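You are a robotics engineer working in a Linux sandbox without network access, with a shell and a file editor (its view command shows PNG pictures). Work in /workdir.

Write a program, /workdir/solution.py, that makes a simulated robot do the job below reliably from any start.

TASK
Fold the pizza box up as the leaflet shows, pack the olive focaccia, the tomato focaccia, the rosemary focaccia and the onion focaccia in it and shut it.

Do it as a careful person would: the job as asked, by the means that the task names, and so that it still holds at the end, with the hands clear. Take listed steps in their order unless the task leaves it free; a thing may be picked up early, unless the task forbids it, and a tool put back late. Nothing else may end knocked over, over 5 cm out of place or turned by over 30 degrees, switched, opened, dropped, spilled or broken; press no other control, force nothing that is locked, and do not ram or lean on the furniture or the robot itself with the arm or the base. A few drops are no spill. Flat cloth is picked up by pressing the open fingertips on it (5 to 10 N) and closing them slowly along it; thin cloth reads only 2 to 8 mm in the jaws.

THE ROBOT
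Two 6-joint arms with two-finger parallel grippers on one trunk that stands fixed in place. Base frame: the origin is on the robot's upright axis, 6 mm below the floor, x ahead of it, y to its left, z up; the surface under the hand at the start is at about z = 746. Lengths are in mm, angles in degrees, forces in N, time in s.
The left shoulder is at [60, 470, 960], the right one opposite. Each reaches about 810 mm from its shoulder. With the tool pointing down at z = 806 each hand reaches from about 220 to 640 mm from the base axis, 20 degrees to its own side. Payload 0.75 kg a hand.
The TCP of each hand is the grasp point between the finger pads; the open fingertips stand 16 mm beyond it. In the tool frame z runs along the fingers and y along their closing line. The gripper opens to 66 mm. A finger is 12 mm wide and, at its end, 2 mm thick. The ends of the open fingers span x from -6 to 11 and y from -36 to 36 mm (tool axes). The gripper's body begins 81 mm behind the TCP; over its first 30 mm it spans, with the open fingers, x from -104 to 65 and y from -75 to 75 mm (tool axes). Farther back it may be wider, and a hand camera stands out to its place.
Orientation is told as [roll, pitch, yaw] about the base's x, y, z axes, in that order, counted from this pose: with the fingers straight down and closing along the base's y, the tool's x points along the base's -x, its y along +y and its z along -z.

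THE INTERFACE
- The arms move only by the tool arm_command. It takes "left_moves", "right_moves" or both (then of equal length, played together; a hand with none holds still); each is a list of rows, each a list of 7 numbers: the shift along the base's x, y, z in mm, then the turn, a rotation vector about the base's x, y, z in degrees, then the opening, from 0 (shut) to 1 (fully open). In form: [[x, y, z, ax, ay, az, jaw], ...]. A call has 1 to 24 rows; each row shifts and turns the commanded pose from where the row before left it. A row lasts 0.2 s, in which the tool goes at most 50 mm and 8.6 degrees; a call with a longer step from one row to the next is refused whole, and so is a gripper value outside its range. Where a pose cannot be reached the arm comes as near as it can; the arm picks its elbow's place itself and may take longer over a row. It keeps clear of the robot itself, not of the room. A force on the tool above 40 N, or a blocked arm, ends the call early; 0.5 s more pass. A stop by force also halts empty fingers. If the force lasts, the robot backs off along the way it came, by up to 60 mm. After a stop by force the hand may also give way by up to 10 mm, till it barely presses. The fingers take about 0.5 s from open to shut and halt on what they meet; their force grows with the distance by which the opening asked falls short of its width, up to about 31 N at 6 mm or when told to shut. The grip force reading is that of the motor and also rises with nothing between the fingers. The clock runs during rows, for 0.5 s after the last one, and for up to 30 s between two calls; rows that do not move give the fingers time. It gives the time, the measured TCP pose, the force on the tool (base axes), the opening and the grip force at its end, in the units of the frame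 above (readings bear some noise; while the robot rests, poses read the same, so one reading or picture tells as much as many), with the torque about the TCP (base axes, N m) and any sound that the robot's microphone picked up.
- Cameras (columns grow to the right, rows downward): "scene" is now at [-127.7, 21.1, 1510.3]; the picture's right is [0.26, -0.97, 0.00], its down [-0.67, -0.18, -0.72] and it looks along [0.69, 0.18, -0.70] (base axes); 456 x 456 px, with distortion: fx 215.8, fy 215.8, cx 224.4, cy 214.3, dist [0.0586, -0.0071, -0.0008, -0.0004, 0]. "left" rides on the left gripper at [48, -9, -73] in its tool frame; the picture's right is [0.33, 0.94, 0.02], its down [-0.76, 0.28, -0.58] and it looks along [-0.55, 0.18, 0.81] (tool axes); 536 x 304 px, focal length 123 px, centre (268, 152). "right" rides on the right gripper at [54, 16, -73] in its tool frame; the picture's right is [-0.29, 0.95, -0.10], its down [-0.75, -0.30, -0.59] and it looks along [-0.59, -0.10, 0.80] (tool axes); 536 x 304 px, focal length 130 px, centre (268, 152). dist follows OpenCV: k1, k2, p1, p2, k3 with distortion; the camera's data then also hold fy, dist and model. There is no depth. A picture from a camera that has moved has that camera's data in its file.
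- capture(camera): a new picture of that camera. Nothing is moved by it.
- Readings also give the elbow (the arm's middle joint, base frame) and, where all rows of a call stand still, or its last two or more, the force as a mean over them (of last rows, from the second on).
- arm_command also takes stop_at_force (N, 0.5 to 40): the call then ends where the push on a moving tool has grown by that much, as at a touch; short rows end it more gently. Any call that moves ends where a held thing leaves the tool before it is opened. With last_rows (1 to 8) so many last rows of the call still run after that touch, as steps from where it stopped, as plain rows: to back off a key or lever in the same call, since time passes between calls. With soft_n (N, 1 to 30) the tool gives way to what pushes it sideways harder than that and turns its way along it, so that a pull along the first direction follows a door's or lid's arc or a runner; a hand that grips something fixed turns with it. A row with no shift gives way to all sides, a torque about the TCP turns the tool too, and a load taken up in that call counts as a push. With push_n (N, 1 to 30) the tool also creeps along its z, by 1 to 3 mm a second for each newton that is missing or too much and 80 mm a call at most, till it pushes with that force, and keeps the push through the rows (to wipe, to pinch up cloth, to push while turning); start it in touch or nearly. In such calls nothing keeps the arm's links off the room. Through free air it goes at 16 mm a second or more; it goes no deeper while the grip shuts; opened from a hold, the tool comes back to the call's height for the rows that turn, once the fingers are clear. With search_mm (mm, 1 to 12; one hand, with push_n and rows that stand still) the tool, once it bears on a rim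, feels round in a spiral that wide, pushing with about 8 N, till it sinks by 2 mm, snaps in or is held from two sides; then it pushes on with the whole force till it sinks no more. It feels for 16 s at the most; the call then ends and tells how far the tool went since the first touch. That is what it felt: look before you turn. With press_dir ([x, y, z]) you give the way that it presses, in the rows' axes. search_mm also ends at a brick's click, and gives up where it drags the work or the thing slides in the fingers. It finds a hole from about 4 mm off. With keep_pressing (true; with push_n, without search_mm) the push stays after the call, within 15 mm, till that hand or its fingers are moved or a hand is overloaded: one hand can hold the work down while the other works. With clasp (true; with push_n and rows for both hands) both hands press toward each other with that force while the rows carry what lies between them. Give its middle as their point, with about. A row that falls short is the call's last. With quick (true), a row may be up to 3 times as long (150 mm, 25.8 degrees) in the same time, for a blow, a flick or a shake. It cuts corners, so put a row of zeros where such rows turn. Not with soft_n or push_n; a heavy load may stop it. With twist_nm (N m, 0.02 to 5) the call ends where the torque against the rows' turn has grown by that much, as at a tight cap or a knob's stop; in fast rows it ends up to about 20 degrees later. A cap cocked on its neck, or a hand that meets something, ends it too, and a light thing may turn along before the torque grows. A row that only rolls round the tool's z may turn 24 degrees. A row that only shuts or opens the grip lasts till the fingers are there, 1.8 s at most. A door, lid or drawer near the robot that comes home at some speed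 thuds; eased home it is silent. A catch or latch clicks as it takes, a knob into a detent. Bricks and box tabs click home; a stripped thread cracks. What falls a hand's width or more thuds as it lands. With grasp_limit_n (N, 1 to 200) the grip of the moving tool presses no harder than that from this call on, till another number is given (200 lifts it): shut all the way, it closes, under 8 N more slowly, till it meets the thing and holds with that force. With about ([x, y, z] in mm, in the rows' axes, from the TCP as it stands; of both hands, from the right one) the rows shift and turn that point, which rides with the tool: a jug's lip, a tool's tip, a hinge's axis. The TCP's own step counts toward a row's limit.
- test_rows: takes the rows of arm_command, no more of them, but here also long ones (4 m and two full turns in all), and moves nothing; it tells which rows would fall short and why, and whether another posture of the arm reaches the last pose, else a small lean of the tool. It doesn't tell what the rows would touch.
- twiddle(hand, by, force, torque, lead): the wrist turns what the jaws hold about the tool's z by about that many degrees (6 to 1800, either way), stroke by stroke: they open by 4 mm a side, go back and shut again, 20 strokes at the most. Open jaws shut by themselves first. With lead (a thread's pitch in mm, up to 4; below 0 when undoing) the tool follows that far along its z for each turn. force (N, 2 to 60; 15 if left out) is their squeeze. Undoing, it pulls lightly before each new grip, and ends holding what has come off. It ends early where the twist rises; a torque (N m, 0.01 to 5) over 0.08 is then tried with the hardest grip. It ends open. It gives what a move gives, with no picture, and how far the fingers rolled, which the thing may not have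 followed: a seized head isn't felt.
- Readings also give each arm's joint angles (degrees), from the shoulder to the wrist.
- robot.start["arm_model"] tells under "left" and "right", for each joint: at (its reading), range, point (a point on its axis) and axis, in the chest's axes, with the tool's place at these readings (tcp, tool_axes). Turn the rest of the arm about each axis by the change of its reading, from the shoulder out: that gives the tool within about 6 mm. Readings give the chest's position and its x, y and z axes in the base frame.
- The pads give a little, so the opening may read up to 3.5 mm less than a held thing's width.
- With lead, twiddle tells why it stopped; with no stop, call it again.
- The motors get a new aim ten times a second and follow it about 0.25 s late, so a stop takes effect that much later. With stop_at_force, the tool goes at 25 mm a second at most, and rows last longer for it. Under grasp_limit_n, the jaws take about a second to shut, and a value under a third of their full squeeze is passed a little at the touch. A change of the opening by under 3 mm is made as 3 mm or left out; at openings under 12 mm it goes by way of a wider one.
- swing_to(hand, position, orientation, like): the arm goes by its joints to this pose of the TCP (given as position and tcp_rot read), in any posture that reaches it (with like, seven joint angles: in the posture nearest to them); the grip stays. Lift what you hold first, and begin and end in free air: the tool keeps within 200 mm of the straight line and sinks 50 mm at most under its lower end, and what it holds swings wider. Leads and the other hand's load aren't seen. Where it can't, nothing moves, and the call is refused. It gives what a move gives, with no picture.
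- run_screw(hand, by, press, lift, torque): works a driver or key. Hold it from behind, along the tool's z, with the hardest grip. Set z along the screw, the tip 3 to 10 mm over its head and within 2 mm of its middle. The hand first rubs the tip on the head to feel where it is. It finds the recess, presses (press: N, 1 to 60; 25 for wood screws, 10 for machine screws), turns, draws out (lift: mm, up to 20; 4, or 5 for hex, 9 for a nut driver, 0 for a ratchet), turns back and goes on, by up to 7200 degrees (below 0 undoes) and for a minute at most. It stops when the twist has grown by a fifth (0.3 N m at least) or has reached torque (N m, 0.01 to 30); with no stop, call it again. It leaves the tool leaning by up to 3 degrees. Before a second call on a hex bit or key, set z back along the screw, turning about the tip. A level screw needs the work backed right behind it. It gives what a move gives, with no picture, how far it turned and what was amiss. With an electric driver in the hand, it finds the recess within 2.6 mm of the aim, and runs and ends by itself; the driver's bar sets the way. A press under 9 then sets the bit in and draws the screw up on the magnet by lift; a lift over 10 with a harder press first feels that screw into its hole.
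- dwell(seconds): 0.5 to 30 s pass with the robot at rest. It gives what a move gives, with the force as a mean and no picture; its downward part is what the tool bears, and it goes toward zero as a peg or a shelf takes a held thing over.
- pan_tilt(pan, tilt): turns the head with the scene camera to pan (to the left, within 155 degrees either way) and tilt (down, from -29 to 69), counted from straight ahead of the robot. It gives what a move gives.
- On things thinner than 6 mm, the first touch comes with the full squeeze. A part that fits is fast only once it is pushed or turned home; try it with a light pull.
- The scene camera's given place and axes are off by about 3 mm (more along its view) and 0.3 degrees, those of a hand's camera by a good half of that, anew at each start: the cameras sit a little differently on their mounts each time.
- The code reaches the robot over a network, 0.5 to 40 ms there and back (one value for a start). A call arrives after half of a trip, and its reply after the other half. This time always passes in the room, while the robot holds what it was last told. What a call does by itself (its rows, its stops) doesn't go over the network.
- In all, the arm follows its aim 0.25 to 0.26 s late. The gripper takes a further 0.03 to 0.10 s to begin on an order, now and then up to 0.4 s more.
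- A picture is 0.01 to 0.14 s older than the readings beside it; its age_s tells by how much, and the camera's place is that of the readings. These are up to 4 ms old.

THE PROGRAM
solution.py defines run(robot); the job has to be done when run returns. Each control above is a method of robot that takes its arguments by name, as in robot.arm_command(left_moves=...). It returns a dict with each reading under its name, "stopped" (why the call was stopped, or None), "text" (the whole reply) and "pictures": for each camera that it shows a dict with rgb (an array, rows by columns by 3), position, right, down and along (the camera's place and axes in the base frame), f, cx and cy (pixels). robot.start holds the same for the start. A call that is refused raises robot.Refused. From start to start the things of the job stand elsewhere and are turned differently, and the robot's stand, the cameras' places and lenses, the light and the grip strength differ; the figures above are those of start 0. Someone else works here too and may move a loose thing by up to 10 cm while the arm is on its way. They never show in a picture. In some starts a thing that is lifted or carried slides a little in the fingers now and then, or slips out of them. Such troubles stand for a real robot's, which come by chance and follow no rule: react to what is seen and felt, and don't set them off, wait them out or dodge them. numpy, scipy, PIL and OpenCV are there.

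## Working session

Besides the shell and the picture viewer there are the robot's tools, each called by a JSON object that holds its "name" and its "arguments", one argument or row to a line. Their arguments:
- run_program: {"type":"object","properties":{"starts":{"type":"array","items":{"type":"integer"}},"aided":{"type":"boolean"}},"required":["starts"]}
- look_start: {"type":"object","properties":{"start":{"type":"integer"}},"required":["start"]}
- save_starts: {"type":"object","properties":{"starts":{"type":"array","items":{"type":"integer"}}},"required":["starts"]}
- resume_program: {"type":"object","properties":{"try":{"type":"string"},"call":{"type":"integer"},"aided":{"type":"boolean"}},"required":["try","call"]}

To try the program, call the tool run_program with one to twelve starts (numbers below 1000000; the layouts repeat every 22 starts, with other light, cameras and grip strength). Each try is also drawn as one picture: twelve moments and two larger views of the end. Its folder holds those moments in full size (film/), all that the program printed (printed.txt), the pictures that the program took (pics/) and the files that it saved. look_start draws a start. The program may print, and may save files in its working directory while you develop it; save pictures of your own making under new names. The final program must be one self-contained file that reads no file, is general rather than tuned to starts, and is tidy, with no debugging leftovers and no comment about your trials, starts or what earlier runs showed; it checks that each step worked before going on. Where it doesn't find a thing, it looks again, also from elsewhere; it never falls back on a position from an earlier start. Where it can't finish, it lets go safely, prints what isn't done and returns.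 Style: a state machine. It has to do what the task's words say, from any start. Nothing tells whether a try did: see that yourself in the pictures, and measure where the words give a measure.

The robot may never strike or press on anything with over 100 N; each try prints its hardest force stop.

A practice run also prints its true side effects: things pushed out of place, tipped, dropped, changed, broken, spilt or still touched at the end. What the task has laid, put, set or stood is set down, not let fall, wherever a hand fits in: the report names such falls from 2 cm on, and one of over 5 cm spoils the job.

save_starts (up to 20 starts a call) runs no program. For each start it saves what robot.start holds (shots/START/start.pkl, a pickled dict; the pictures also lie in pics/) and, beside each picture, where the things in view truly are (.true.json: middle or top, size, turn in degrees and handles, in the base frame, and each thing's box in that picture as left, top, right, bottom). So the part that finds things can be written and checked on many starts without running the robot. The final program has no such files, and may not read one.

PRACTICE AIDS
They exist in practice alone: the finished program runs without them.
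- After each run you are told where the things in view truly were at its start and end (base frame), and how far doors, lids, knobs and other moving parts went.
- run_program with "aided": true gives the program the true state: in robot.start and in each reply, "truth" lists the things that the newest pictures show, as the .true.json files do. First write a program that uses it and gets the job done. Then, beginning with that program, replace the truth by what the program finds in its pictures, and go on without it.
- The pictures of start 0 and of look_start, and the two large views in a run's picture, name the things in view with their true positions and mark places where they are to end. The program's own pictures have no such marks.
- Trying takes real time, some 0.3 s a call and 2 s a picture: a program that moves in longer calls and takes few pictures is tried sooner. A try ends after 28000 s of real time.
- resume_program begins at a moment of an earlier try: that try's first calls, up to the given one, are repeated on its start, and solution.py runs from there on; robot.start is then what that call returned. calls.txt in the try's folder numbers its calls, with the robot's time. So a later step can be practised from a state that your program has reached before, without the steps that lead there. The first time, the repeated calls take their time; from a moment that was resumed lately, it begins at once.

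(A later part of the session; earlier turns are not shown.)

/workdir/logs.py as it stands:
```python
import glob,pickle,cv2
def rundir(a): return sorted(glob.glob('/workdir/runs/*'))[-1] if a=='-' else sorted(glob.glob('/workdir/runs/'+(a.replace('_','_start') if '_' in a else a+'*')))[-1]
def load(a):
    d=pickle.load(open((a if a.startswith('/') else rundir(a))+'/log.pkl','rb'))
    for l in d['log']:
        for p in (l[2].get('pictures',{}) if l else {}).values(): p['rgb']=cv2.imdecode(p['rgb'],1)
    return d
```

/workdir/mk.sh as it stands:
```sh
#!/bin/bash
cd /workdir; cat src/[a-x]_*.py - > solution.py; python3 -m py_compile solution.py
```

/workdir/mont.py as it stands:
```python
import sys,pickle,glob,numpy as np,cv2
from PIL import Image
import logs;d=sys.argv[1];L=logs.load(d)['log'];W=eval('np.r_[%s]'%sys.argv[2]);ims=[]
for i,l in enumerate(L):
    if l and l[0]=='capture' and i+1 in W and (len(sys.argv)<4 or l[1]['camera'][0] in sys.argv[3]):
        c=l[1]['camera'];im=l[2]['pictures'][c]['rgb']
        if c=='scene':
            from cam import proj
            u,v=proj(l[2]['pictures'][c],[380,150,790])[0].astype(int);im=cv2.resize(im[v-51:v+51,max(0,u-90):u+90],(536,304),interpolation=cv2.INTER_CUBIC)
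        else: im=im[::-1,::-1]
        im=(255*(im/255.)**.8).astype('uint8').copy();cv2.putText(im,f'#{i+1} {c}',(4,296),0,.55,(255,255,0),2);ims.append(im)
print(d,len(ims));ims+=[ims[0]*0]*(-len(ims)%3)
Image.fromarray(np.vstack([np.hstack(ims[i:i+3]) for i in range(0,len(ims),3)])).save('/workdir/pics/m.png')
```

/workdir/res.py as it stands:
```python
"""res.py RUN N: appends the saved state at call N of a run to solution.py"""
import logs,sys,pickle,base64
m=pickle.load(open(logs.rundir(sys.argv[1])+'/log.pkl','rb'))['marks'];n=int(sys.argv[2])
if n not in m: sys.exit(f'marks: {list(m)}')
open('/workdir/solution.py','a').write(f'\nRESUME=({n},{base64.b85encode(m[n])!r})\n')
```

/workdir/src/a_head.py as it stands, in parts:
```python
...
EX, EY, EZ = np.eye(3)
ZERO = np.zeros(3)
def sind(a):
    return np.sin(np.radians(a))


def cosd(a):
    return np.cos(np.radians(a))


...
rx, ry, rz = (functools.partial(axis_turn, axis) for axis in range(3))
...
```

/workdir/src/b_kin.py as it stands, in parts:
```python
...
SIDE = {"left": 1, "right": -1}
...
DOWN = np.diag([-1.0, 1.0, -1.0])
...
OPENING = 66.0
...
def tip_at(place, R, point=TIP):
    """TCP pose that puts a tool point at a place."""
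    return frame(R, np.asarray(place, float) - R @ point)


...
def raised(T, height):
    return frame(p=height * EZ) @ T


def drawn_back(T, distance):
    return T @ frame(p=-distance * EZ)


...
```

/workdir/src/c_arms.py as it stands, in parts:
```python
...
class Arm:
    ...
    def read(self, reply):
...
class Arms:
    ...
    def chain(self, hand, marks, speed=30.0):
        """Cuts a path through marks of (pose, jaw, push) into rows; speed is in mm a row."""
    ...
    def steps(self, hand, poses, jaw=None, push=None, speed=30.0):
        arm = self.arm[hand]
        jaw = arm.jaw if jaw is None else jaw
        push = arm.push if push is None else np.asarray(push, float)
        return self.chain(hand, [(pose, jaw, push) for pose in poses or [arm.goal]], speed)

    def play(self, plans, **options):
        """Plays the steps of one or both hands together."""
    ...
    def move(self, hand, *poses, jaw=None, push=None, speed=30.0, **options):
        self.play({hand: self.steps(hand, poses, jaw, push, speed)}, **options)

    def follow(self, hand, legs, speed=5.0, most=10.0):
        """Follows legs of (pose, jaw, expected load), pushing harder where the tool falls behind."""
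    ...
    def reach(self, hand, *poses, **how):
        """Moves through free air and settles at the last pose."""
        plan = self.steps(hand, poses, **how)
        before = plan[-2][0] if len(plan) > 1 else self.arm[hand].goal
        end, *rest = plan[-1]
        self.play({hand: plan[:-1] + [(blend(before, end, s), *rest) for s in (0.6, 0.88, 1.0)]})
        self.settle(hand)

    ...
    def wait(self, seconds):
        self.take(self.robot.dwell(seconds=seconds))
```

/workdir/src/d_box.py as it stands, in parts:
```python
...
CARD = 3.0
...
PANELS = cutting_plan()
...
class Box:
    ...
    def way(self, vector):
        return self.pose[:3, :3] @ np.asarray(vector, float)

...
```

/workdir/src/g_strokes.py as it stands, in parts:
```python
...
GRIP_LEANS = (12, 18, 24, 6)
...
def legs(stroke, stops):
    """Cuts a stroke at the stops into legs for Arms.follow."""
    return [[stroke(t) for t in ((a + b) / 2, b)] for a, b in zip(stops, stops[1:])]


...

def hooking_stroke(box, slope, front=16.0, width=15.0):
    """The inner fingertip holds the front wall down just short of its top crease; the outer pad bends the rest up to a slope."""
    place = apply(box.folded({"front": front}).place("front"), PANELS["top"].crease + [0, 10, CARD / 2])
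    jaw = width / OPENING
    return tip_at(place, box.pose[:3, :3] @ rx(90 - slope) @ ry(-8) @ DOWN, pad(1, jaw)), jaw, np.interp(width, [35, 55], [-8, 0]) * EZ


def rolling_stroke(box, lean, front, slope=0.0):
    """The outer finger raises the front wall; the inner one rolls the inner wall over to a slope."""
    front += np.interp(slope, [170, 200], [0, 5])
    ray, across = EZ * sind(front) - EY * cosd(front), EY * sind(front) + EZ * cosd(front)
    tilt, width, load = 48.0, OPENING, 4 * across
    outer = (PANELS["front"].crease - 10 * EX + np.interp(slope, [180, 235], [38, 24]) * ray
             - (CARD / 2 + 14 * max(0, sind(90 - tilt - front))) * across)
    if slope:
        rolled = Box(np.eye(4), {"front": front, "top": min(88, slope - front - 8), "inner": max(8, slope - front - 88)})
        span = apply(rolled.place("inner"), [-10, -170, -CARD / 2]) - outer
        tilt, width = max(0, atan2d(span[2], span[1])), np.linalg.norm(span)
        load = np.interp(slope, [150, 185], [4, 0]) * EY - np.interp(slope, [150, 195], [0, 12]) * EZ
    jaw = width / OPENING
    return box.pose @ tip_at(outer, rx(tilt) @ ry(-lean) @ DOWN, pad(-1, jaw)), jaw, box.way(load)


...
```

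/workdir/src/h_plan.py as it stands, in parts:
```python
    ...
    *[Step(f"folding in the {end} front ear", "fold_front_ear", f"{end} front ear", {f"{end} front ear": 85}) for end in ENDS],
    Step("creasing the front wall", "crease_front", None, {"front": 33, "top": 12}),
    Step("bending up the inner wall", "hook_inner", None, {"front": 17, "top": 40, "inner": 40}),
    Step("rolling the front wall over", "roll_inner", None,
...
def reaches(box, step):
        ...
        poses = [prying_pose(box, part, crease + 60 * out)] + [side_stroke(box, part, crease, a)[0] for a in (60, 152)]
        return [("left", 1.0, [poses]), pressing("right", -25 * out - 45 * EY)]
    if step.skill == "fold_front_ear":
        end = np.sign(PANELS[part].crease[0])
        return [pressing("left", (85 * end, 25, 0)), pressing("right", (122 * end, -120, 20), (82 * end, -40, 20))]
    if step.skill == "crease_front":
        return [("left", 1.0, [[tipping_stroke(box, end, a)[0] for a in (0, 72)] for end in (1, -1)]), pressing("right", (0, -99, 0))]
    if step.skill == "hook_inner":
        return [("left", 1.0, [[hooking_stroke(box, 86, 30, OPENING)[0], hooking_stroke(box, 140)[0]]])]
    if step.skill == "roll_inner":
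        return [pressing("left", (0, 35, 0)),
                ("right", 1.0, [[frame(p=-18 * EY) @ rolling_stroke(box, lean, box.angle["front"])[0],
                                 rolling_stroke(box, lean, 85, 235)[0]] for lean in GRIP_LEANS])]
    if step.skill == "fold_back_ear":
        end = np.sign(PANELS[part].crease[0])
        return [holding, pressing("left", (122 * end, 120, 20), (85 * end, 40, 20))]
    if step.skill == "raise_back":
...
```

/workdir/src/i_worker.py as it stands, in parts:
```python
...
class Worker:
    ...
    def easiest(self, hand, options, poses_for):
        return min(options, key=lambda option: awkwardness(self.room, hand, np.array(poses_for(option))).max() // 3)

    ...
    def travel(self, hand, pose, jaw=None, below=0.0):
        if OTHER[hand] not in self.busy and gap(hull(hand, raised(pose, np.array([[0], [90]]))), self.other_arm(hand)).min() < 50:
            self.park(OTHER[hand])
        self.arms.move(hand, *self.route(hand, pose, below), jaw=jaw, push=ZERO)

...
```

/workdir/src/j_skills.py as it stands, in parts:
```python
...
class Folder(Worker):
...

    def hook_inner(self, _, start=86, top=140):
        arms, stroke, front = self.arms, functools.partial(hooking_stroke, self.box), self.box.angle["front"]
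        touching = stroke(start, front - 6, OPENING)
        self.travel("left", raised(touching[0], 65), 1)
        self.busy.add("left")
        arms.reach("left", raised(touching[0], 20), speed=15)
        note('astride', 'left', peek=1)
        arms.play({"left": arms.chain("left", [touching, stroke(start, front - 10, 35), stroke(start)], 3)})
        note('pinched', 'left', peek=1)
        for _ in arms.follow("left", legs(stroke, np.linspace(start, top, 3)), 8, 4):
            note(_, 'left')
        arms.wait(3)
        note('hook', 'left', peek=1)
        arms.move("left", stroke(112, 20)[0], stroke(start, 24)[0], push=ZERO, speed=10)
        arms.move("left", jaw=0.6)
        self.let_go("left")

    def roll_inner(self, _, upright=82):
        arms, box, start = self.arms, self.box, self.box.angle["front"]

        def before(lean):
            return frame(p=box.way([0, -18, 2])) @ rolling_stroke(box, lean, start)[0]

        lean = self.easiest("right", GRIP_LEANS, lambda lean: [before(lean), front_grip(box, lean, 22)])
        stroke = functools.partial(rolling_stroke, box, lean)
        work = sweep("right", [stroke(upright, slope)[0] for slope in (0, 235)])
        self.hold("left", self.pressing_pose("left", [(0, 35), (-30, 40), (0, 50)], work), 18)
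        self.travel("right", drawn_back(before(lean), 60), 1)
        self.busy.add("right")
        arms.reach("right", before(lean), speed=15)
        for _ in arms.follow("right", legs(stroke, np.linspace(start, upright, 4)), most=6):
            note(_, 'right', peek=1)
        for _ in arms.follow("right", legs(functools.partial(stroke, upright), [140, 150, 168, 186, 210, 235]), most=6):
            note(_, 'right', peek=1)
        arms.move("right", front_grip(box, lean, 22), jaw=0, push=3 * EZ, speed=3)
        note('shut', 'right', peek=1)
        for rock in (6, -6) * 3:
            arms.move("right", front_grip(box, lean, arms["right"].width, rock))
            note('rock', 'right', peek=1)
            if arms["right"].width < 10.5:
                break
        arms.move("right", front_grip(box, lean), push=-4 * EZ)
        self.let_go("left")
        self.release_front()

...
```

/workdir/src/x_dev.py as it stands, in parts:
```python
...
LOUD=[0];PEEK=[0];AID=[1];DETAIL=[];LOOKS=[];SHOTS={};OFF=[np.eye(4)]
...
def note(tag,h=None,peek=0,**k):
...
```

```bash
cd /workdir && python3 det.py 071 299 340 | cut -c1-170; python3 - <<'E'
import re
p='/workdir/src/g_strokes.py';s=open(p).read()
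a=s.index('def hooking_stroke');b=s.index('def rolling_stroke')
s=s[:a]+'''def ray_at(slope):
    """The direction of a part of the front wall that has risen to a slope."""
    return EZ * sind(slope) - EY * cosd(slope)


def pinning_pose(box, front):
    """The shut left fingers reach between the ears and bear on the front wall."""
    return box.pose @ tip_at(PANELS["front"].crease + 34 * ray_at(front) + 3 * ray_at(front + 90), rx(-50) @ ry(-8) @ DOWN)


def hooking_stroke(box, lean, front, slope):
    """The shut right fingers push the inner wall up to a slope, first with their flank and then with their tips."""
    flank = max(slope, 65)
    edge = PANELS["front"].crease + 48 * ray_at(front) + 52 * ray_at(slope)
    place = edge - np.interp(slope, [35, 65], [27, 16]) * ray_at(flank) - 3.5 * ray_at(flank + 90)
    return box.pose @ tip_at(place, rx(45) @ ry(-lean) @ DOWN), 0.0, box.way(8 * ray_at(slope + 90))


'''+s[b:]
s=s.replace("ray, across = EZ * sind(front) - EY * cosd(front), EY * sind(front) + EZ * cosd(front)","ray, across = ray_at(front), ray_at(front + 90)")
open(p,'w').write(s)
p='/workdir/src/j_skills.py';s=open(p).read()
a=s.index('    def hook_inner');b=s.index('    def roll_inner')
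s=s[:a]+'''    def hook_inner(self, _, low=14, top=136):
        """Bends the top crease while the front wall is pinned down, so that no other crease gives way."""
        arms, box, front = self.arms, self.box, self.box.angle["front"]
        start = front + box.angle["top"] + box.angle["inner"]
        lean = self.easiest("right", GRIP_LEANS, lambda lean: [hooking_stroke(box, lean, low, slope)[0] for slope in (start, top)])
        stroke, behind = functools.partial(hooking_stroke, box, lean, low), hooking_stroke(box, lean, front, start - 3)[0]
        for hand, pose in (("right", behind), ("left", pinning_pose(box, front + 12))):
            self.travel(hand, drawn_back(pose, 55), 0)
            self.busy.add(hand)
            arms.reach(hand, pose, speed=15)
            note('ready', hand, peek=1)
        arms.play({"left": arms.steps("left", [pinning_pose(box, low)], push=box.way(-17 * ray_at(low + 90)), speed=3),
                   "right": arms.chain("right", [stroke(start + 18)], 3)})
        note('pinned', 'left', peek=1)
        for _, force in zip(arms.follow("right", legs(stroke, np.linspace(start + 18, top, 4)), most=6), (14, 10, 10)):
            note(_, 'right', peek=1)
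            arms.move("left", push=box.way(-force * ray_at(low + 90)))
            note('pin', 'left')
        arms.wait(3)
        note('hook', 'right', peek=1)
        arms.move("right", *[stroke(slope)[0] for slope in (110, 85, 65)], push=ZERO, speed=10)
        arms.play({h: arms.steps(h, [drawn_back(raised(arms[h].pose, 20), 55)], push=ZERO, speed=12) for h in SIDE})
        self.busy.clear()

'''+s[b:]
open(p,'w').write(s)
p='/workdir/src/h_plan.py';s=open(p).read()
s=s.replace('''        return [("left", 1.0, [[hooking_stroke(box, 86, 30, OPENING)[0], hooking_stroke(box, 140)[0]]])]''','''        return [("left", 0.0, [[pinning_pose(box, 14), drawn_back(pinning_pose(box, 45), 55)]]),
                ("right", 0.0, [[hooking_stroke(box, lean, *at)[0] for at in ((35, 32), (14, 136))] for lean in GRIP_LEANS])]''')
s=s.replace('{"front": 33, "top": 12}','{"front": 36}').replace('{"front": 17, "top": 40, "inner": 40}','{"front": 17, "top": 65}')
open(p,'w').write(s)
E
./mk.sh <<'E'

def trial():
    LOUD[0]=1;PEEK[0]=2;steps(7)
E
python3 res.py 069 299
```

```text
#306 astride l[-5 -149 38] off[-5 -3 -1] F[-2 3 0] w66 [400 190]y1 front=30
!! 307 stopped in row 16 (left hand) the held thing left the tool; the commanded pose is now the measured one
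!! 308 stopped in row 1 (left hand) the held thing left the tool; the commanded pose is now the measured one
#310 pinched l[-3 -127 11] off[-3 -2 -0] F[0 -4 3] w15 [401 208]y1 tilt1 front=4 inner=46 top=12
#311 [2 -2 -3] l[-1 -124 18] off[-1 1 3] F[2 -2 2] w15 [402 207]y1 front=7 inner=68 top=13
#312 [2 -2 -2] l[-1 -121 17] off[-1 2 -1] F[-0 0 4] w15 [404 204]y0 front=5 inner=98
#314 hook l[-1 -121 17] off[-1 2 -1] F[0 -0 4] w15 [404 204]y0 inner=100 top=12
#322 DID 5 hook_inner @300 [400 196]y3 front=21 inner=56 top=4
#329 side grip l[-106 4 23] off[-2 3 -1] F[1 0 1] w2 cost=0.4 [398 196]y3
#339 PUT [400 60]0 [399 55]y-1
```

```bash
cd /workdir && ls runs | tail -5
```

```text
067_start20
068_start20
069_start20
070_start20
071_start20
```

{"name": "resume_program", "arguments": {
  "try": "069_start20",
  "call": 299,
  "aided": true
}}

```text
start 20: the program ran to its end; ended at 694 s after 119 calls; force stops 0; side effects: none; picture: runs/072_start20/film.png
truly, at the start (base frame, mm): pizza box middle [388.0, 48.0, 737.0], turned -1.0 degrees; olive focaccia middle [294.0, -323.0, 758.0], turned -96.0 degrees; pizza box inside top [388.0, 49.0, 738.0], turned -1.0 degrees; tomato focaccia middle [346.0, -236.0, 758.0], turned -102.0 degrees; rosemary focaccia middle [368.0, -342.0, 758.0], turned 90.0 degrees; onion focaccia middle [452.0, -270.0, 758.0], turned -172.0 degrees; pizza box front wall middle [386.0, -58.0, 737.0], turned to -0.0 degrees (shut 90.0, open 0.0); pizza box wall top middle [385.0, -86.0, 737.0], turned to -0.0 degrees (shut 90.0, open 0.0); pizza box left side middle [262.0, 50.0, 737.0], turned to 0.0 degrees (shut 90.0, open 0.0); pizza box left front ear middle [260.0, -57.0, 737.0], turned to -0.0 degrees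 (shut 90.0, open 0.0); pizza box inner wall middle [385.0, -112.0, 737.0], turned to -0.0 degrees (shut 90.0, open 0.0); pizza box back wall middle [390.0, 153.0, 737.0], turned to -0.0 degrees (shut 90.0, open 0.0); pizza box right side middle [513.0, 45.0, 737.0], turned to 0.0 degrees (shut 90.0, open 0.0); pizza box right front ear middle [511.0, -62.0, 737.0], turned to -0.0 degrees (shut 90.0, open 0.0); serving board middle [365.0, -292.0, 742.0], turned -119.0 degrees; pizza box left back ear middle [264.0, 155.0, 737.0], turned to 0.0 degrees (shut 90.0, open 0.0)
truly, at the end (base frame, mm): pizza box middle [397.0, 42.0, 737.0], turned 1.0 degrees; olive focaccia middle [294.0, -323.0, 758.0], turned -96.0 degrees; pizza box inside top [397.0, 44.0, 738.0], turned 1.0 degrees; tomato focaccia middle [346.0, -236.0, 758.0], turned -102.0 degrees; rosemary focaccia middle [368.0, -342.0, 758.0], turned 90.0 degrees; onion focaccia middle [452.0, -270.0, 758.0], turned -172.0 degrees; pizza box inner wall middle [400.0, -62.0, 807.0], turned to 0.5 degrees (shut 90.0, open 0.0); pizza box wall top middle [400.0, -66.0, 780.0], turned to 40.7 degrees (shut 90.0, open 0.0); pizza box right front ear middle [479.0, -36.0, 768.0], turned to 86.6 degrees (shut 90.0, open 0.0); pizza box front wall middle [399.0, -53.0, 757.0], turned to 56.1 degrees (shut 90.0, open 0.0); pizza box right side middle [505.0, 45.0, 760.0], turned to 73.9 degrees (shut 90.0, open 0.0); pizza box left side middle [289.0, 39.0, 760.0], turned to 74.3 degrees (shut 90.0, open 0.0); pizza box lid middle [392.0, 248.0, 737.0], turned to 0.0 degrees (shut 90.0, open 0.0); pizza box right back ear middle [502.0, 150.0, 760.0], turned to -0.3 degrees (shut 90.0, open 0.0); pizza box right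 lid wing middle [507.0, 254.0, 737.0], turned to 0.4 degrees (shut 90.0, open 0.0); pizza box back wall middle [394.0, 148.0, 737.0], turned to -0.1 degrees (shut 90.0, open 0.0)
truly, parts that move: pizza box front wall turns from 90 (shut) to 0 (open) degrees: -0 at the start, -0 to 101.2 on the way, 56.1 at the end; pizza box wall top turns from 90 (shut) to 0 (open) degrees: -0 at the start, -0 to 85.4 on the way, 40.7 at the end; pizza box left side turns from 90 (shut) to 0 (open) degrees: 0 at the start, 0 to 84.3 on the way, 74.3 at the end; pizza box left front ear turns from 90 (shut) to 0 (open) degrees: -0 at the start, -0 to 139.7 on the way, 87 at the end; pizza box inner wall turns from 90 (shut) to 0 (open) degrees: -0 at the start, -2.1 to 13.3 on the way, 0.5 at the end; pizza box back wall turns from 90 (shut) to 0 (open) degrees: -0 at the start, -1 to 2.7 on the way, -0.1 at the end; pizza box right side turns from 90 (shut) to 0 (open) degrees: 0 at the start, 0 to 80.8 on the way, 73.9 at the end; pizza box right front ear turns from 90 (shut) to 0 (open) degrees: -0 at the start, -0 to 142.9 on the way, 86.6 at the end
-1] F[1 1 0] w0 [400 190]y0
#311 ready l[3 -101 28] off[3 0 -0] F[-0 0 -2] w0 [400 190]y0
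#314 pinned l[-0 -110 6] off[-0 4 -5] F[-2 5 14] w0 [400 190]y0 tilt1 front=10 inner=13 top=47
#317 [-1 -6 1] r[-10 -124 54] off[-10 12 7] F[-2 -5 2] w0 [399 191]y-0 tilt1 front=1 inner=12 top=85
#318 pin l[-2 -111 2] off[-2 2 -9] F[1 1 6] w0 [399 191]y-0 tilt1 inner=-0 top=40
#321 [-1 -6 2] r[-14 -113 43] off[-14 6 -4] F[-3 -4 1] w0 [399 191]y-0 tilt1
#322 pin l[-3 -111 2] off[-3 2 -9] F[-1 2 6] w0 [399 191]y-0 tilt1
#325 [-1 -5 4] r[-8 -106 28] off[-8 -1 -11] F[-3 -3 2] w0 [399 191]y-0 tilt1
#326 pin l[-3 -111 2] off[-3 2 -9] F[-1 2 7] w0 [399 191]y-0 tilt1
#329 hook r[-7 -106 28] off[-7 -1 -12] F[-2 -3 2] w0 [399 191]y-0 tilt1
#336 DID 5 hook_inner @300 [399 192]y-0 front=11 top=40
#341 side grip l[-105 1 24] off[-1 -0 0] F[1 -0 2] w2 cost=0.5 [397 192]y-0
#352 PUT [400 60]0 [401 56]y-0
#358 landed l[-0 33 4] off[-0 -2 6] F[-5 4 10] w0 dz=2.9 [402 55]y0
#361 held l[-3 37 4] off[-3 3 1] F[-0 -1 16] w0 [399 58]y0 front=12
#367 [-2 -3 1] r[-9 -89 47] off[1 4 3] F[0 -1 -3] w66 [399 58]y0 front=39
#370 [-2 -2 1] r[-10 -82 54] off[0 -1 -2] F[-1 -4 -3] w66 [399 58]y0 front=53
#373 [1 1 -1] r[-10 -69 61] off[0 -3 -1] F[-1 -7 1] w66 [399 58]y0 front=75 nfe=87
#376 [2 2 -5] r[-10 -65 66] off[-0 7 12] F[-0 -4 5] w48 [399 58]y0 ffe=91 front=88 inner=-2 nfe=89 top=29
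#379 [2 2 -5] r[-10 -62 60] off[0 6 12] F[-4 -5 19] w48 [399 58]y-0 front=85 inner=1 top=45
#382 [2 3 -5] r[-9 -66 53] off[1 -0 12] F[-6 -7 24] w48 [399 58]y0 ffe=89 fs=77 front=77 inner=5 nfe=87 top=66
#385 [2 3 -5] r[-9 -64 49] off[1 2 17] F[-5 -7 28] w48 [399 58]y0 ffe=96 fs=79 front=79 inner=7 top=72
#388 [2 3 -5] r[-9 -66 47] off[1 4 23] F[-5 -3 30] w48 [399 58]y0 fs=81 front=76 inner=10 top=76
#391 shut r[-9 -66 47] off[1 6 32] F[-10 -9 26] w48 [399 58]y0
#394 rock r[-9 -50 51] off[1 9 36] F[-6 -5 21] w48 [399 58]y0 ffe=138 front=96 inner=4 nfe=126 ns=77 top=55
#397 rock r[-9 -46 46] off[1 13 31] F[-4 -0 18] w48 [399 58]y-0 ffe=143 fs=74 front=100 nfe=138 ns=72 top=60
#400 rock r[-9 -46 51] off[1 13 36] F[-5 -1 18] w48 [399 58]y-0 ffe=139 nfe=135 top=50
#403 rock r[-9 -45 46] off[1 14 31] F[-5 -1 18] w48 [399 58]y-0 ffe=141 fs=72 nfe=139 top=60
#406 rock r[-9 -46 51] off[1 13 36] F[-4 1 17] w48 [399 58]y-0 ffe=138 inner=2 nfe=137 top=50
#409 rock r[-9 -45 46] off[1 14 31] F[-3 -2 17] w48 [399 58]y-0 ffe=140 nfe=140 top=60
#418 DID 6 roll_inner @353 [397 42]y1 ffe=87 fs=74 front=56 inner=0 nfe=87 ns=74 top=41
```

```bash
cd /workdir && python3 mont.py - 300:320 && python3 lg.py - 304 322
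```

```text
- 8
304 cap lF[-0 0 -2] rF[0 2 0] [400 190 737] front=38 ns=83 nfe=86 fs=76 ffe=85 nbe=-2
305 cap lF[-0 0 -2] rF[0 2 0] [400 190 737]
306 arm L18 [21 -43 65]r[-52 -10 15]F[1 1 1]w0 rF[1 1 0] [400 190 737]
307 arm L6 [29 -83 27]r[-51 -10 14]F[-2 1 1]w0 rF[0 2 0] [400 190 737]
308 arm L1 [18 -92 28]r[-51 -6 12]F[0 0 -3]w0 rF[0 1 0] [400 190 737]
309 arm L1 [11 -95 31]r[-51 -6 11]F[-0 0 -2]w0 rF[1 1 0] [400 190 737]
310 cap lF[-0 0 -2] rF[1 1 0] [400 190 737]
311 cap lF[-0 0 -2] rF[1 1 0] [400 190 737]
312 arm L7 [8 -104 8]r[-50 -5 11]F[-2 5 14]w0 R7 [-7 -141 39]r[46 -5 -9]F[1 -4 0]w0 [400 190 738] front=10 top=47 inner=13
313 cap lF[-2 5 14] rF[1 -4 0] [400 190 738]
314 cap lF[-2 5 14] rF[1 -4 0] [400 190 738]
315 arm lF[1 2 9] R5 [-11 -123 53]r[47 -5 -9]F[-2 -5 2]w0 [399 191 738] front=1 top=85 inner=12 back=-1
316 cap lF[1 2 9] rF[-2 -5 2] [399 191 738]
317 cap lF[1 2 9] rF[-2 -5 2] [399 191 738]
318 arm L2 [7 -107 4]r[-50 -5 10]F[1 1 6]w0 rF[-1 -3 1] [399 191 738] top=40 inner=-0
319 arm lF[0 0 6] R4 [-15 -113 42]r[45 -4 -9]F[-3 -4 1]w0 [399 191 738]
320 cap lF[0 0 6] rF[-3 -4 1] [399 191 738]
321 cap lF[0 0 6] rF[-3 -4 1] [399 191 738]
322 arm L2 [7 -107 4]r[-50 -5 10]F[-1 2 6]w0 rF[-2 -3 0] [399 191 738]
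```

View /workdir/pics/m.png

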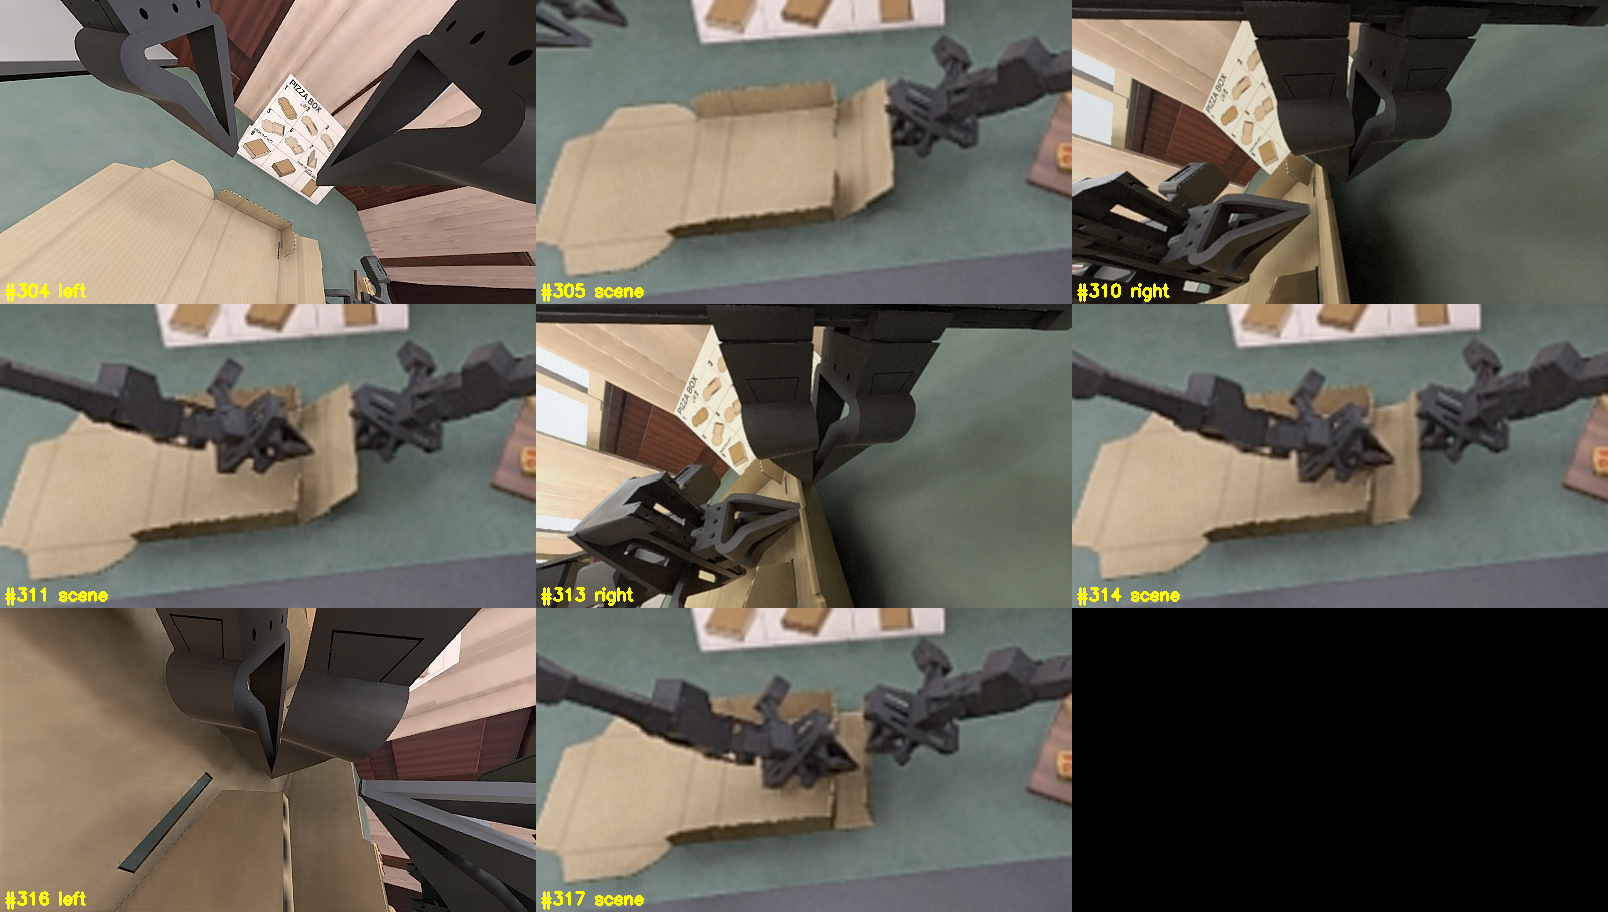

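```bash
cd /workdir && python3 - <<'E'
p='/workdir/src/g_strokes.py';s=open(p).read()
s=s.replace("np.interp(slope, [35, 65], [27, 16])","np.interp(slope, [65, 110], [28, 20])").replace("box.way(8 * ray_at(slope + 90))","box.way(np.interp(slope, [50, 110], [3, 7]) * ray_at(slope + 90))")
open(p,'w').write(s)
p='/workdir/src/j_skills.py';s=open(p).read()
s=s.replace("-17 * ray_at","-14 * ray_at").replace("(14, 10, 10)","(9, 6, 6)")
open(p,'w').write(s)
E
./mk.sh <<'E'

def trial():
    LOUD[0]=1;PEEK[0]=1;steps(7)
E
python3 res.py 069 299
```

```text
(no output)
```

{"name": "resume_program", "arguments": {
  "try": "069_start20",
  "call": 299,
  "aided": true
}}

```text
start 20: the program ran to its end; ended at 702 s after 101 calls; force stops 0; side effects: none; picture: runs/073_start20/film.png
truly, at the start (base frame, mm): pizza box middle [388.0, 48.0, 737.0], turned -1.0 degrees; olive focaccia middle [294.0, -323.0, 758.0], turned -96.0 degrees; pizza box inside top [388.0, 49.0, 738.0], turned -1.0 degrees; tomato focaccia middle [346.0, -236.0, 758.0], turned -102.0 degrees; rosemary focaccia middle [368.0, -342.0, 758.0], turned 90.0 degrees; onion focaccia middle [452.0, -270.0, 758.0], turned -172.0 degrees; pizza box front wall middle [386.0, -58.0, 737.0], turned to -0.0 degrees (shut 90.0, open 0.0); pizza box wall top middle [385.0, -86.0, 737.0], turned to -0.0 degrees (shut 90.0, open 0.0); pizza box left side middle [262.0, 50.0, 737.0], turned to 0.0 degrees (shut 90.0, open 0.0); pizza box left front ear middle [260.0, -57.0, 737.0], turned to -0.0 degrees (shut 90.0, open 0.0); pizza box inner wall middle [385.0, -112.0, 737.0], turned to -0.0 degrees (shut 90.0, open 0.0); pizza box back wall middle [390.0, 153.0, 737.0], turned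 to -0.0 degrees (shut 90.0, open 0.0); pizza box right side middle [513.0, 45.0, 737.0], turned to 0.0 degrees (shut 90.0, open 0.0); pizza box right front ear middle [511.0, -62.0, 737.0], turned to -0.0 degrees (shut 90.0, open 0.0); serving board middle [365.0, -292.0, 742.0], turned -119.0 degrees; pizza box left back ear middle [264.0, 155.0, 737.0], turned to 0.0 degrees (shut 90.0, open 0.0)
truly, at the end (base frame, mm): pizza box middle [410.0, 71.0, 737.0], turned 1.0 degrees; olive focaccia middle [294.0, -323.0, 758.0], turned -96.0 degrees; pizza box inside top [410.0, 73.0, 738.0], turned 1.0 degrees; tomato focaccia middle [346.0, -236.0, 758.0], turned -102.0 degrees; rosemary focaccia middle [368.0, -342.0, 758.0], turned 90.0 degrees; onion focaccia middle [452.0, -270.0, 758.0], turned -172.0 degrees; pizza box inner wall middle [412.0, -17.0, 788.0], turned to 67.3 degrees (shut 90.0, open 0.0); pizza box wall top middle [413.0, -40.0, 778.0], turned to 43.8 degrees (shut 90.0, open 0.0); pizza box front wall middle [412.0, -25.0, 756.0], turned to 51.4 degrees (shut 90.0, open 0.0); pizza box right front ear middle [488.0, -7.0, 764.0], turned to 86.5 degrees (shut 90.0, open 0.0); pizza box right side middle [515.0, 74.0, 761.0], turned to 82.4 degrees (shut 90.0, open 0.0); pizza box right back ear middle [512.0, 179.0, 761.0], turned to -0.3 degrees (shut 90.0, open 0.0); pizza box left side middle [306.0, 69.0, 761.0], turned to 83.9 degrees (shut 90.0, open 0.0); pizza box back wall middle [407.0, 177.0, 737.0], turned to 0.1 degrees (shut 90.0, open 0.0); pizza box lid middle [405.0, 278.0, 737.0], turned to -0.1 degrees (shut 90.0, open 0.0); pizza box left back ear middle [303.0, 174.0, 761.0], turned to -1.8 degrees (shut 90.0, open 0.0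)
truly, parts that move: pizza box front wall turns from 90 (shut) to 0 (open) degrees: -0 at the start, -0 to 90.3 on the way, 51.4 at the end; pizza box wall top turns from 90 (shut) to 0 (open) degrees: -0 at the start, -0 to 113.1 on the way, 43.8 at the end; pizza box left side turns from 90 (shut) to 0 (open) degrees: 0 at the start, 0 to 91.2 on the way, 83.9 at the end; pizza box left front ear turns from 90 (shut) to 0 (open) degrees: -0 at the start, -0 to 98.4 on the way, 86.9 at the end; pizza box inner wall turns from 90 (shut) to 0 (open) degrees: -0 at the start, -0 to 121 on the way, 67.3 at the end; pizza box back wall turns from 90 (shut) to 0 (open) degrees: -0 at the start, -1.2 to 1.8 on the way, 0.1 at the end; pizza box right side turns from 90 (shut) to 0 (open) degrees: 0 at the start, 0 to 92.1 on the way, 82.4 at the end; pizza box right front ear turns from 90 (shut) to 0 (open) degrees: -0 at the start, -0 to 105.1 on the way, 86.5 at the end
w0 [400 193]y1 front=9 inner=13 top=37
#314 [1 1 0] r[-1 -137 35] off[-1 -2 -3] F[-1 -7 -1] w0 [400 193]y0 inner=12 top=56
#315 pin l[1 -109 6] off[1 4 -5] F[-3 7 11] w0 [400 192]y1 front=8 top=58
#317 [1 -1 0] r[-10 -114 44] off[-10 7 1] F[-2 -7 3] w0 [400 192]y1 front=6 inner=11 top=96
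#318 pin l[1 -110 5] off[1 4 -6] F[-1 3 5] w0 [400 192]y0 top=97
#320 [1 -3 2] r[-7 -103 35] off[-7 4 -1] F[-2 -5 5] w0 [398 198]y3 front=3 inner=9 top=113
#321 pin l[-0 -109 4] off[-0 4 -7] F[-1 2 1] w0 [396 200]y3 top=111
#323 hook r[-7 -103 35] off[-7 4 -2] F[-2 -5 4] w0 [396 200]y3
#330 DID 5 hook_inner @300 [397 207]y3 front=14 inner=1 top=62
#336 side grip l[-104 0 24] off[0 -1 0] F[0 -0 1] w2 cost=0.5 [396 206]y2
#347 PUT [400 60]0 [404 57]y0 front=15
#353 landed l[-1 34 5] off[-1 -1 6] F[-3 3 8] w0 dz=3.1 [406 55]y0
#356 held l[-3 37 4] off[-2 3 0] F[2 -2 15] w0 [404 58]y0
#362 [-2 -4 2] r[-10 -87 47] off[-0 4 2] F[1 -2 -4] w66 [403 58]y0 front=40
#364 [-3 -4 4] r[-11 -82 53] off[-1 -2 -4] F[1 -3 -5] w66 [403 58]y0 front=52
#366 [-0 -0 2] r[-11 -70 59] off[-1 -4 -3] F[-2 -7 -1] w66 [403 58]y0 front=73
#368 [2 3 -3] r[-10 -71 57] off[-0 0 4] F[-3 -10 4] w56 [404 59]y0 ffe=87 nfe=87 top=69
#370 [3 4 -3] r[-9 -74 46] off[1 -5 -2] F[-4 -10 12] w52 [404 59]y0 ffe=94 fs=84 front=64 inner=7 nfe=89 ns=86 top=93
#372 [3 4 -3] r[-9 -70 41] off[1 -3 -0] F[-2 -5 12] w52 [404 59]y0 ffe=101 fs=90 front=68 inner=16 nfe=95 ns=90
#374 [2 4 -4] r[-9 -67 36] off[1 -1 4] F[-4 -5 19] w52 [404 59]y0 ffe=105 fs=92 front=73 inner=36 nfe=98 ns=91 top=78
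#376 [2 3 -5] r[-9 -66 34] off[1 4 10] F[2 4 16] w48 [404 59]y0 front=77 inner=75 nfe=94 ns=89 top=44
#378 shut r[-9 -65 33] off[1 7 18] F[-2 2 13] w46 [404 59]y0 front=79 inner=89 nfe=91 ns=87 top=31
#380 rock r[-8 -63 30] off[2 -3 15] F[-4 -5 12] w44 [404 60]y0 inner=93 nfe=90 top=26
#382 rock r[-7 -64 27] off[3 -3 12] F[-7 -8 8] w43 [404 60]y0 front=84 inner=108 nfe=89 ns=85 top=11
#384 rock r[-7 -63 26] off[3 -1 11] F[1 1 5] w43 [404 60]y0 ffe=88 fs=85 front=81 inner=106
#386 rock r[-7 -65 21] off[3 -3 6] F[-4 -6 3] w40 [404 60]y0 fs=87 front=85 inner=115 ns=87
#388 rock r[-7 -62 20] off[3 1 5] F[5 8 1] w40 [404 60]y0 front=82 inner=109 top=15
#390 rock r[-9 -67 16] off[1 -4 1] F[-3 -5 0] w37 [403 59]y0 fs=89 front=86 inner=121 ns=89 top=12
!! 391 stopped in row 3 (right hand) the held thing left the tool; the commanded pose is now the measured one
#400 DID 6 roll_inner @348 [410 71]y1 ffe=86 fs=82 front=51 inner=67 nfe=87 ns=84 top=44
```

```bash
cd /workdir && python3 - <<'E'
p='/workdir/src/g_strokes.py';s=open(p).read()
s=s.replace("tilt, width, load = 48.0, OPENING, 4 * across","tilt, width, load = np.interp(front, [40, 80], [48, 62]), OPENING, 5 * across")
s=s.replace("[-10, -170, -CARD / 2]","[-10, -165, -CARD / 2]").replace("np.interp(slope, [150, 185], [4, 0]) * EY","np.interp(slope, [150, 185], [5, 1]) * EY").replace("[170, 200], [0, 5]","[170, 200], [0, 3]")
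s=s.replace("crease + 34 * ray_at(front)","crease + 33 * ray_at(front)")
open(p,'w').write(s)
p='/workdir/src/j_skills.py';s=open(p).read()
s=s.replace("(9, 6, 6)","(12, 12, 12)").replace("low=14, top=136","low=10, top=144").replace("[140, 150, 168, 186, 210, 235]","[122, 122, 150, 168, 186, 210, 235]").replace("upright=82","upright=84")
open(p,'w').write(s)
E
./mk.sh <<'E'

def trial():
    LOUD[0]=1;PEEK[0]=1;steps(7)
E
python3 res.py 069 299
```

```text
(no output)
```

{"name": "resume_program", "arguments": {
  "try": "069_start20",
  "call": 299,
  "aided": true
}}

```text
start 20: the program ran to its end; ended at 696 s after 95 calls; force stops 0; side effects: none; picture: runs/074_start20/film.png
truly, at the start (base frame, mm): pizza box middle [388.0, 48.0, 737.0], turned -1.0 degrees; olive focaccia middle [294.0, -323.0, 758.0], turned -96.0 degrees; pizza box inside top [388.0, 49.0, 738.0], turned -1.0 degrees; tomato focaccia middle [346.0, -236.0, 758.0], turned -102.0 degrees; rosemary focaccia middle [368.0, -342.0, 758.0], turned 90.0 degrees; onion focaccia middle [452.0, -270.0, 758.0], turned -172.0 degrees; pizza box front wall middle [386.0, -58.0, 737.0], turned to -0.0 degrees (shut 90.0, open 0.0); pizza box wall top middle [385.0, -86.0, 737.0], turned to -0.0 degrees (shut 90.0, open 0.0); pizza box left side middle [262.0, 50.0, 737.0], turned to 0.0 degrees (shut 90.0, open 0.0); pizza box left front ear middle [260.0, -57.0, 737.0], turned to -0.0 degrees (shut 90.0, open 0.0); pizza box inner wall middle [385.0, -112.0, 737.0], turned to -0.0 degrees (shut 90.0, open 0.0); pizza box back wall middle [390.0, 153.0, 737.0], turned to -0.0 degrees (shut 90.0, open 0.0); pizza box right side middle [513.0, 45.0, 737.0], turned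 to 0.0 degrees (shut 90.0, open 0.0); pizza box right front ear middle [511.0, -62.0, 737.0], turned to -0.0 degrees (shut 90.0, open 0.0); serving board middle [365.0, -292.0, 742.0], turned -119.0 degrees; pizza box left back ear middle [264.0, 155.0, 737.0], turned to 0.0 degrees (shut 90.0, open 0.0)
truly, at the end (base frame, mm): pizza box middle [400.0, 55.0, 737.0], turned 1.0 degrees; olive focaccia middle [294.0, -323.0, 758.0], turned -96.0 degrees; pizza box inside top [400.0, 57.0, 738.0], turned 1.0 degrees; tomato focaccia middle [346.0, -236.0, 758.0], turned -102.0 degrees; rosemary focaccia middle [368.0, -342.0, 758.0], turned 90.0 degrees; onion focaccia middle [452.0, -270.0, 758.0], turned -172.0 degrees; pizza box inner wall middle [401.0, -30.0, 786.0], turned to 54.8 degrees (shut 90.0, open 0.0); pizza box wall top middle [401.0, -54.0, 778.0], turned to 60.4 degrees (shut 90.0, open 0.0); pizza box front wall middle [401.0, -41.0, 756.0], turned to 52.4 degrees (shut 90.0, open 0.0); pizza box right front ear middle [475.0, -24.0, 763.0], turned to 85.8 degrees (shut 90.0, open 0.0); pizza box right side middle [503.0, 57.0, 761.0], turned to 86.3 degrees (shut 90.0, open 0.0); pizza box right back ear middle [502.0, 162.0, 761.0], turned to -0.3 degrees (shut 90.0, open 0.0); pizza box left side middle [297.0, 54.0, 761.0], turned to 86.3 degrees (shut 90.0, open 0.0); pizza box lid middle [397.0, 262.0, 737.0], turned to -0.0 degrees (shut 90.0, open 0.0); pizza box back wall middle [398.0, 161.0, 737.0], turned to -0.0 degrees (shut 90.0, open 0.0); pizza box right lid wing middle [512.0, 266.0, 737.0], turned to 0.1 degrees (shut 90.0, open 0.0)
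truly, parts that move: pizza box front wall turns from 90 (shut) to 0 (open) degrees: -0 at the start, -0 to 90.8 on the way, 52.4 at the end; pizza box wall top turns from 90 (shut) to 0 (open) degrees: -0 at the start, -0 to 120.2 on the way, 60.4 at the end; pizza box left side turns from 90 (shut) to 0 (open) degrees: 0 at the start, 0 to 90.1 on the way, 86.3 at the end; pizza box left front ear turns from 90 (shut) to 0 (open) degrees: -0 at the start, -0 to 94.6 on the way, 86 at the end; pizza box inner wall turns from 90 (shut) to 0 (open) degrees: -0 at the start, -0 to 107.2 on the way, 54.8 at the end; pizza box back wall turns from 90 (shut) to 0 (open) degrees: -0 at the start, -0.9 to -0 on the way, -0 at the end; pizza box right side turns from 90 (shut) to 0 (open) degrees: 0 at the start, 0 to 92 on the way, 86.3 at the end; pizza box right front ear turns from 90 (shut) to 0 (open) degrees: -0 at the start, -0 to 103 on the way, 85.8 at the end
#305 ready r[-1 -154 31] off[-1 -0 -1] F[2 3 -3] w0 [400 190]y0
#310 ready l[5 -99 27] off[5 1 -1] F[-1 0 -2] w0 [400 190]y0
#312 pinned l[1 -108 4] off[1 5 -5] F[-3 6 13] w0 [400 192]y0 tilt1 front=5 inner=13 top=42
#314 [-0 0 1] r[-1 -137 30] off[-1 -3 -5] F[-2 -7 -0] w0 [400 192]y0 tilt1 inner=12 top=61
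#315 pin l[1 -109 4] off[1 5 -5] F[-2 6 12] w0 [400 192]y0 tilt1 front=4 top=63
#317 [0 -2 2] r[-11 -111 41] off[-11 8 2] F[-2 -6 2] w0 [400 194]y0 tilt1 front=0 inner=11 top=103
#318 pin l[1 -109 2] off[1 5 -7] F[0 2 7] w0 [400 194]y0 tilt1
#320 [3 2 -1] r[-7 -101 33] off[-7 4 3] F[-9 -16 14] w0 [401 195]y0 tilt1 inner=9 top=119
#321 pin l[3 -107 2] off[3 7 -7] F[-1 8 8] w0 [402 195]y0 tilt1
#323 hook r[-7 -101 33] off[-7 4 3] F[-8 -14 13] w0 [402 195]y0 tilt1
#330 DID 5 hook_inner @300 [400 197]y0 front=11 inner=1 top=68
#336 side grip l[-104 1 23] off[-0 0 -1] F[1 -0 1] w2 cost=0.5 [399 197]y0
#347 PUT [400 60]0 [403 56]y0
#353 landed l[-0 33 4] off[-0 -2 6] F[-2 2 7] w0 dz=2.9 [404 55]y0
#356 held l[-2 35 4] off[-2 2 1] F[3 -4 13] w0 [402 56]y0
#361 [-1 -3 0] r[-11 -87 48] off[-1 5 3] F[1 -2 -4] w66 [402 57]y0 front=42
#363 [-2 -4 1] r[-12 -81 59] off[-2 2 -1] F[-1 -4 1] w66 [402 57]y0 front=60
#365 [-0 -1 0] r[-11 -73 65] off[-1 -2 -1] F[-3 -6 1] w66 [402 57]y0 ffe=94 front=80 nfe=88 top=66
#367 [1 1 -1] r[-14 -76 59] off[-4 2 0] F[1 -3 1] w45 [402 57]y0 ffe=100 fs=77 front=86 nfe=92 top=62
#369 [-0 -2 1] r[-11 -70 52] off[-1 2 -0] F[1 -3 -2] w42 [402 57]y0 top=62
#371 [2 1 -1] r[-12 -72 47] off[-2 -2 -0] F[-1 -2 4] w40 [402 57]y0 ffe=102 fs=83 front=83 inner=4 nfe=89 ns=86 top=80
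#373 [4 4 -3] r[-12 -71 41] off[-2 -3 -1] F[-3 -5 12] w37 [402 57]y0 fs=92 inner=10 nfe=90 ns=90 top=94
#375 [3 4 -4] r[-11 -69 42] off[-1 -1 9] F[-9 -13 26] w34 [402 57]y0 inner=13 top=93
#377 [3 3 -4] r[-11 -69 42] off[-1 3 17] F[-10 -16 30] w33 [402 57]y0 front=84 inner=19 top=89
#379 shut r[-9 -69 41] off[1 3 26] F[-12 -15 23] w20 [403 59]y1 ffe=101 front=91 inner=83 nfe=95 ns=86 top=48
#381 rock r[-9 -70 42] off[1 3 27] F[-6 -8 17] w17 [404 59]y1 inner=85
#383 rock r[-8 -70 43] off[2 4 28] F[-10 -14 23] w16 [404 59]y1 ffe=99 inner=89 nfe=94
#385 rock r[-7 -75 38] off[3 0 23] F[-4 -5 15] w9 [404 59]y1 ffe=90 fs=88 front=90 inner=106 nfe=90 ns=88 top=68
#394 DID 6 roll_inner @348 [400 55]y1 ffe=86 fs=86 front=52 inner=55 nfe=86 ns=86 top=60
```

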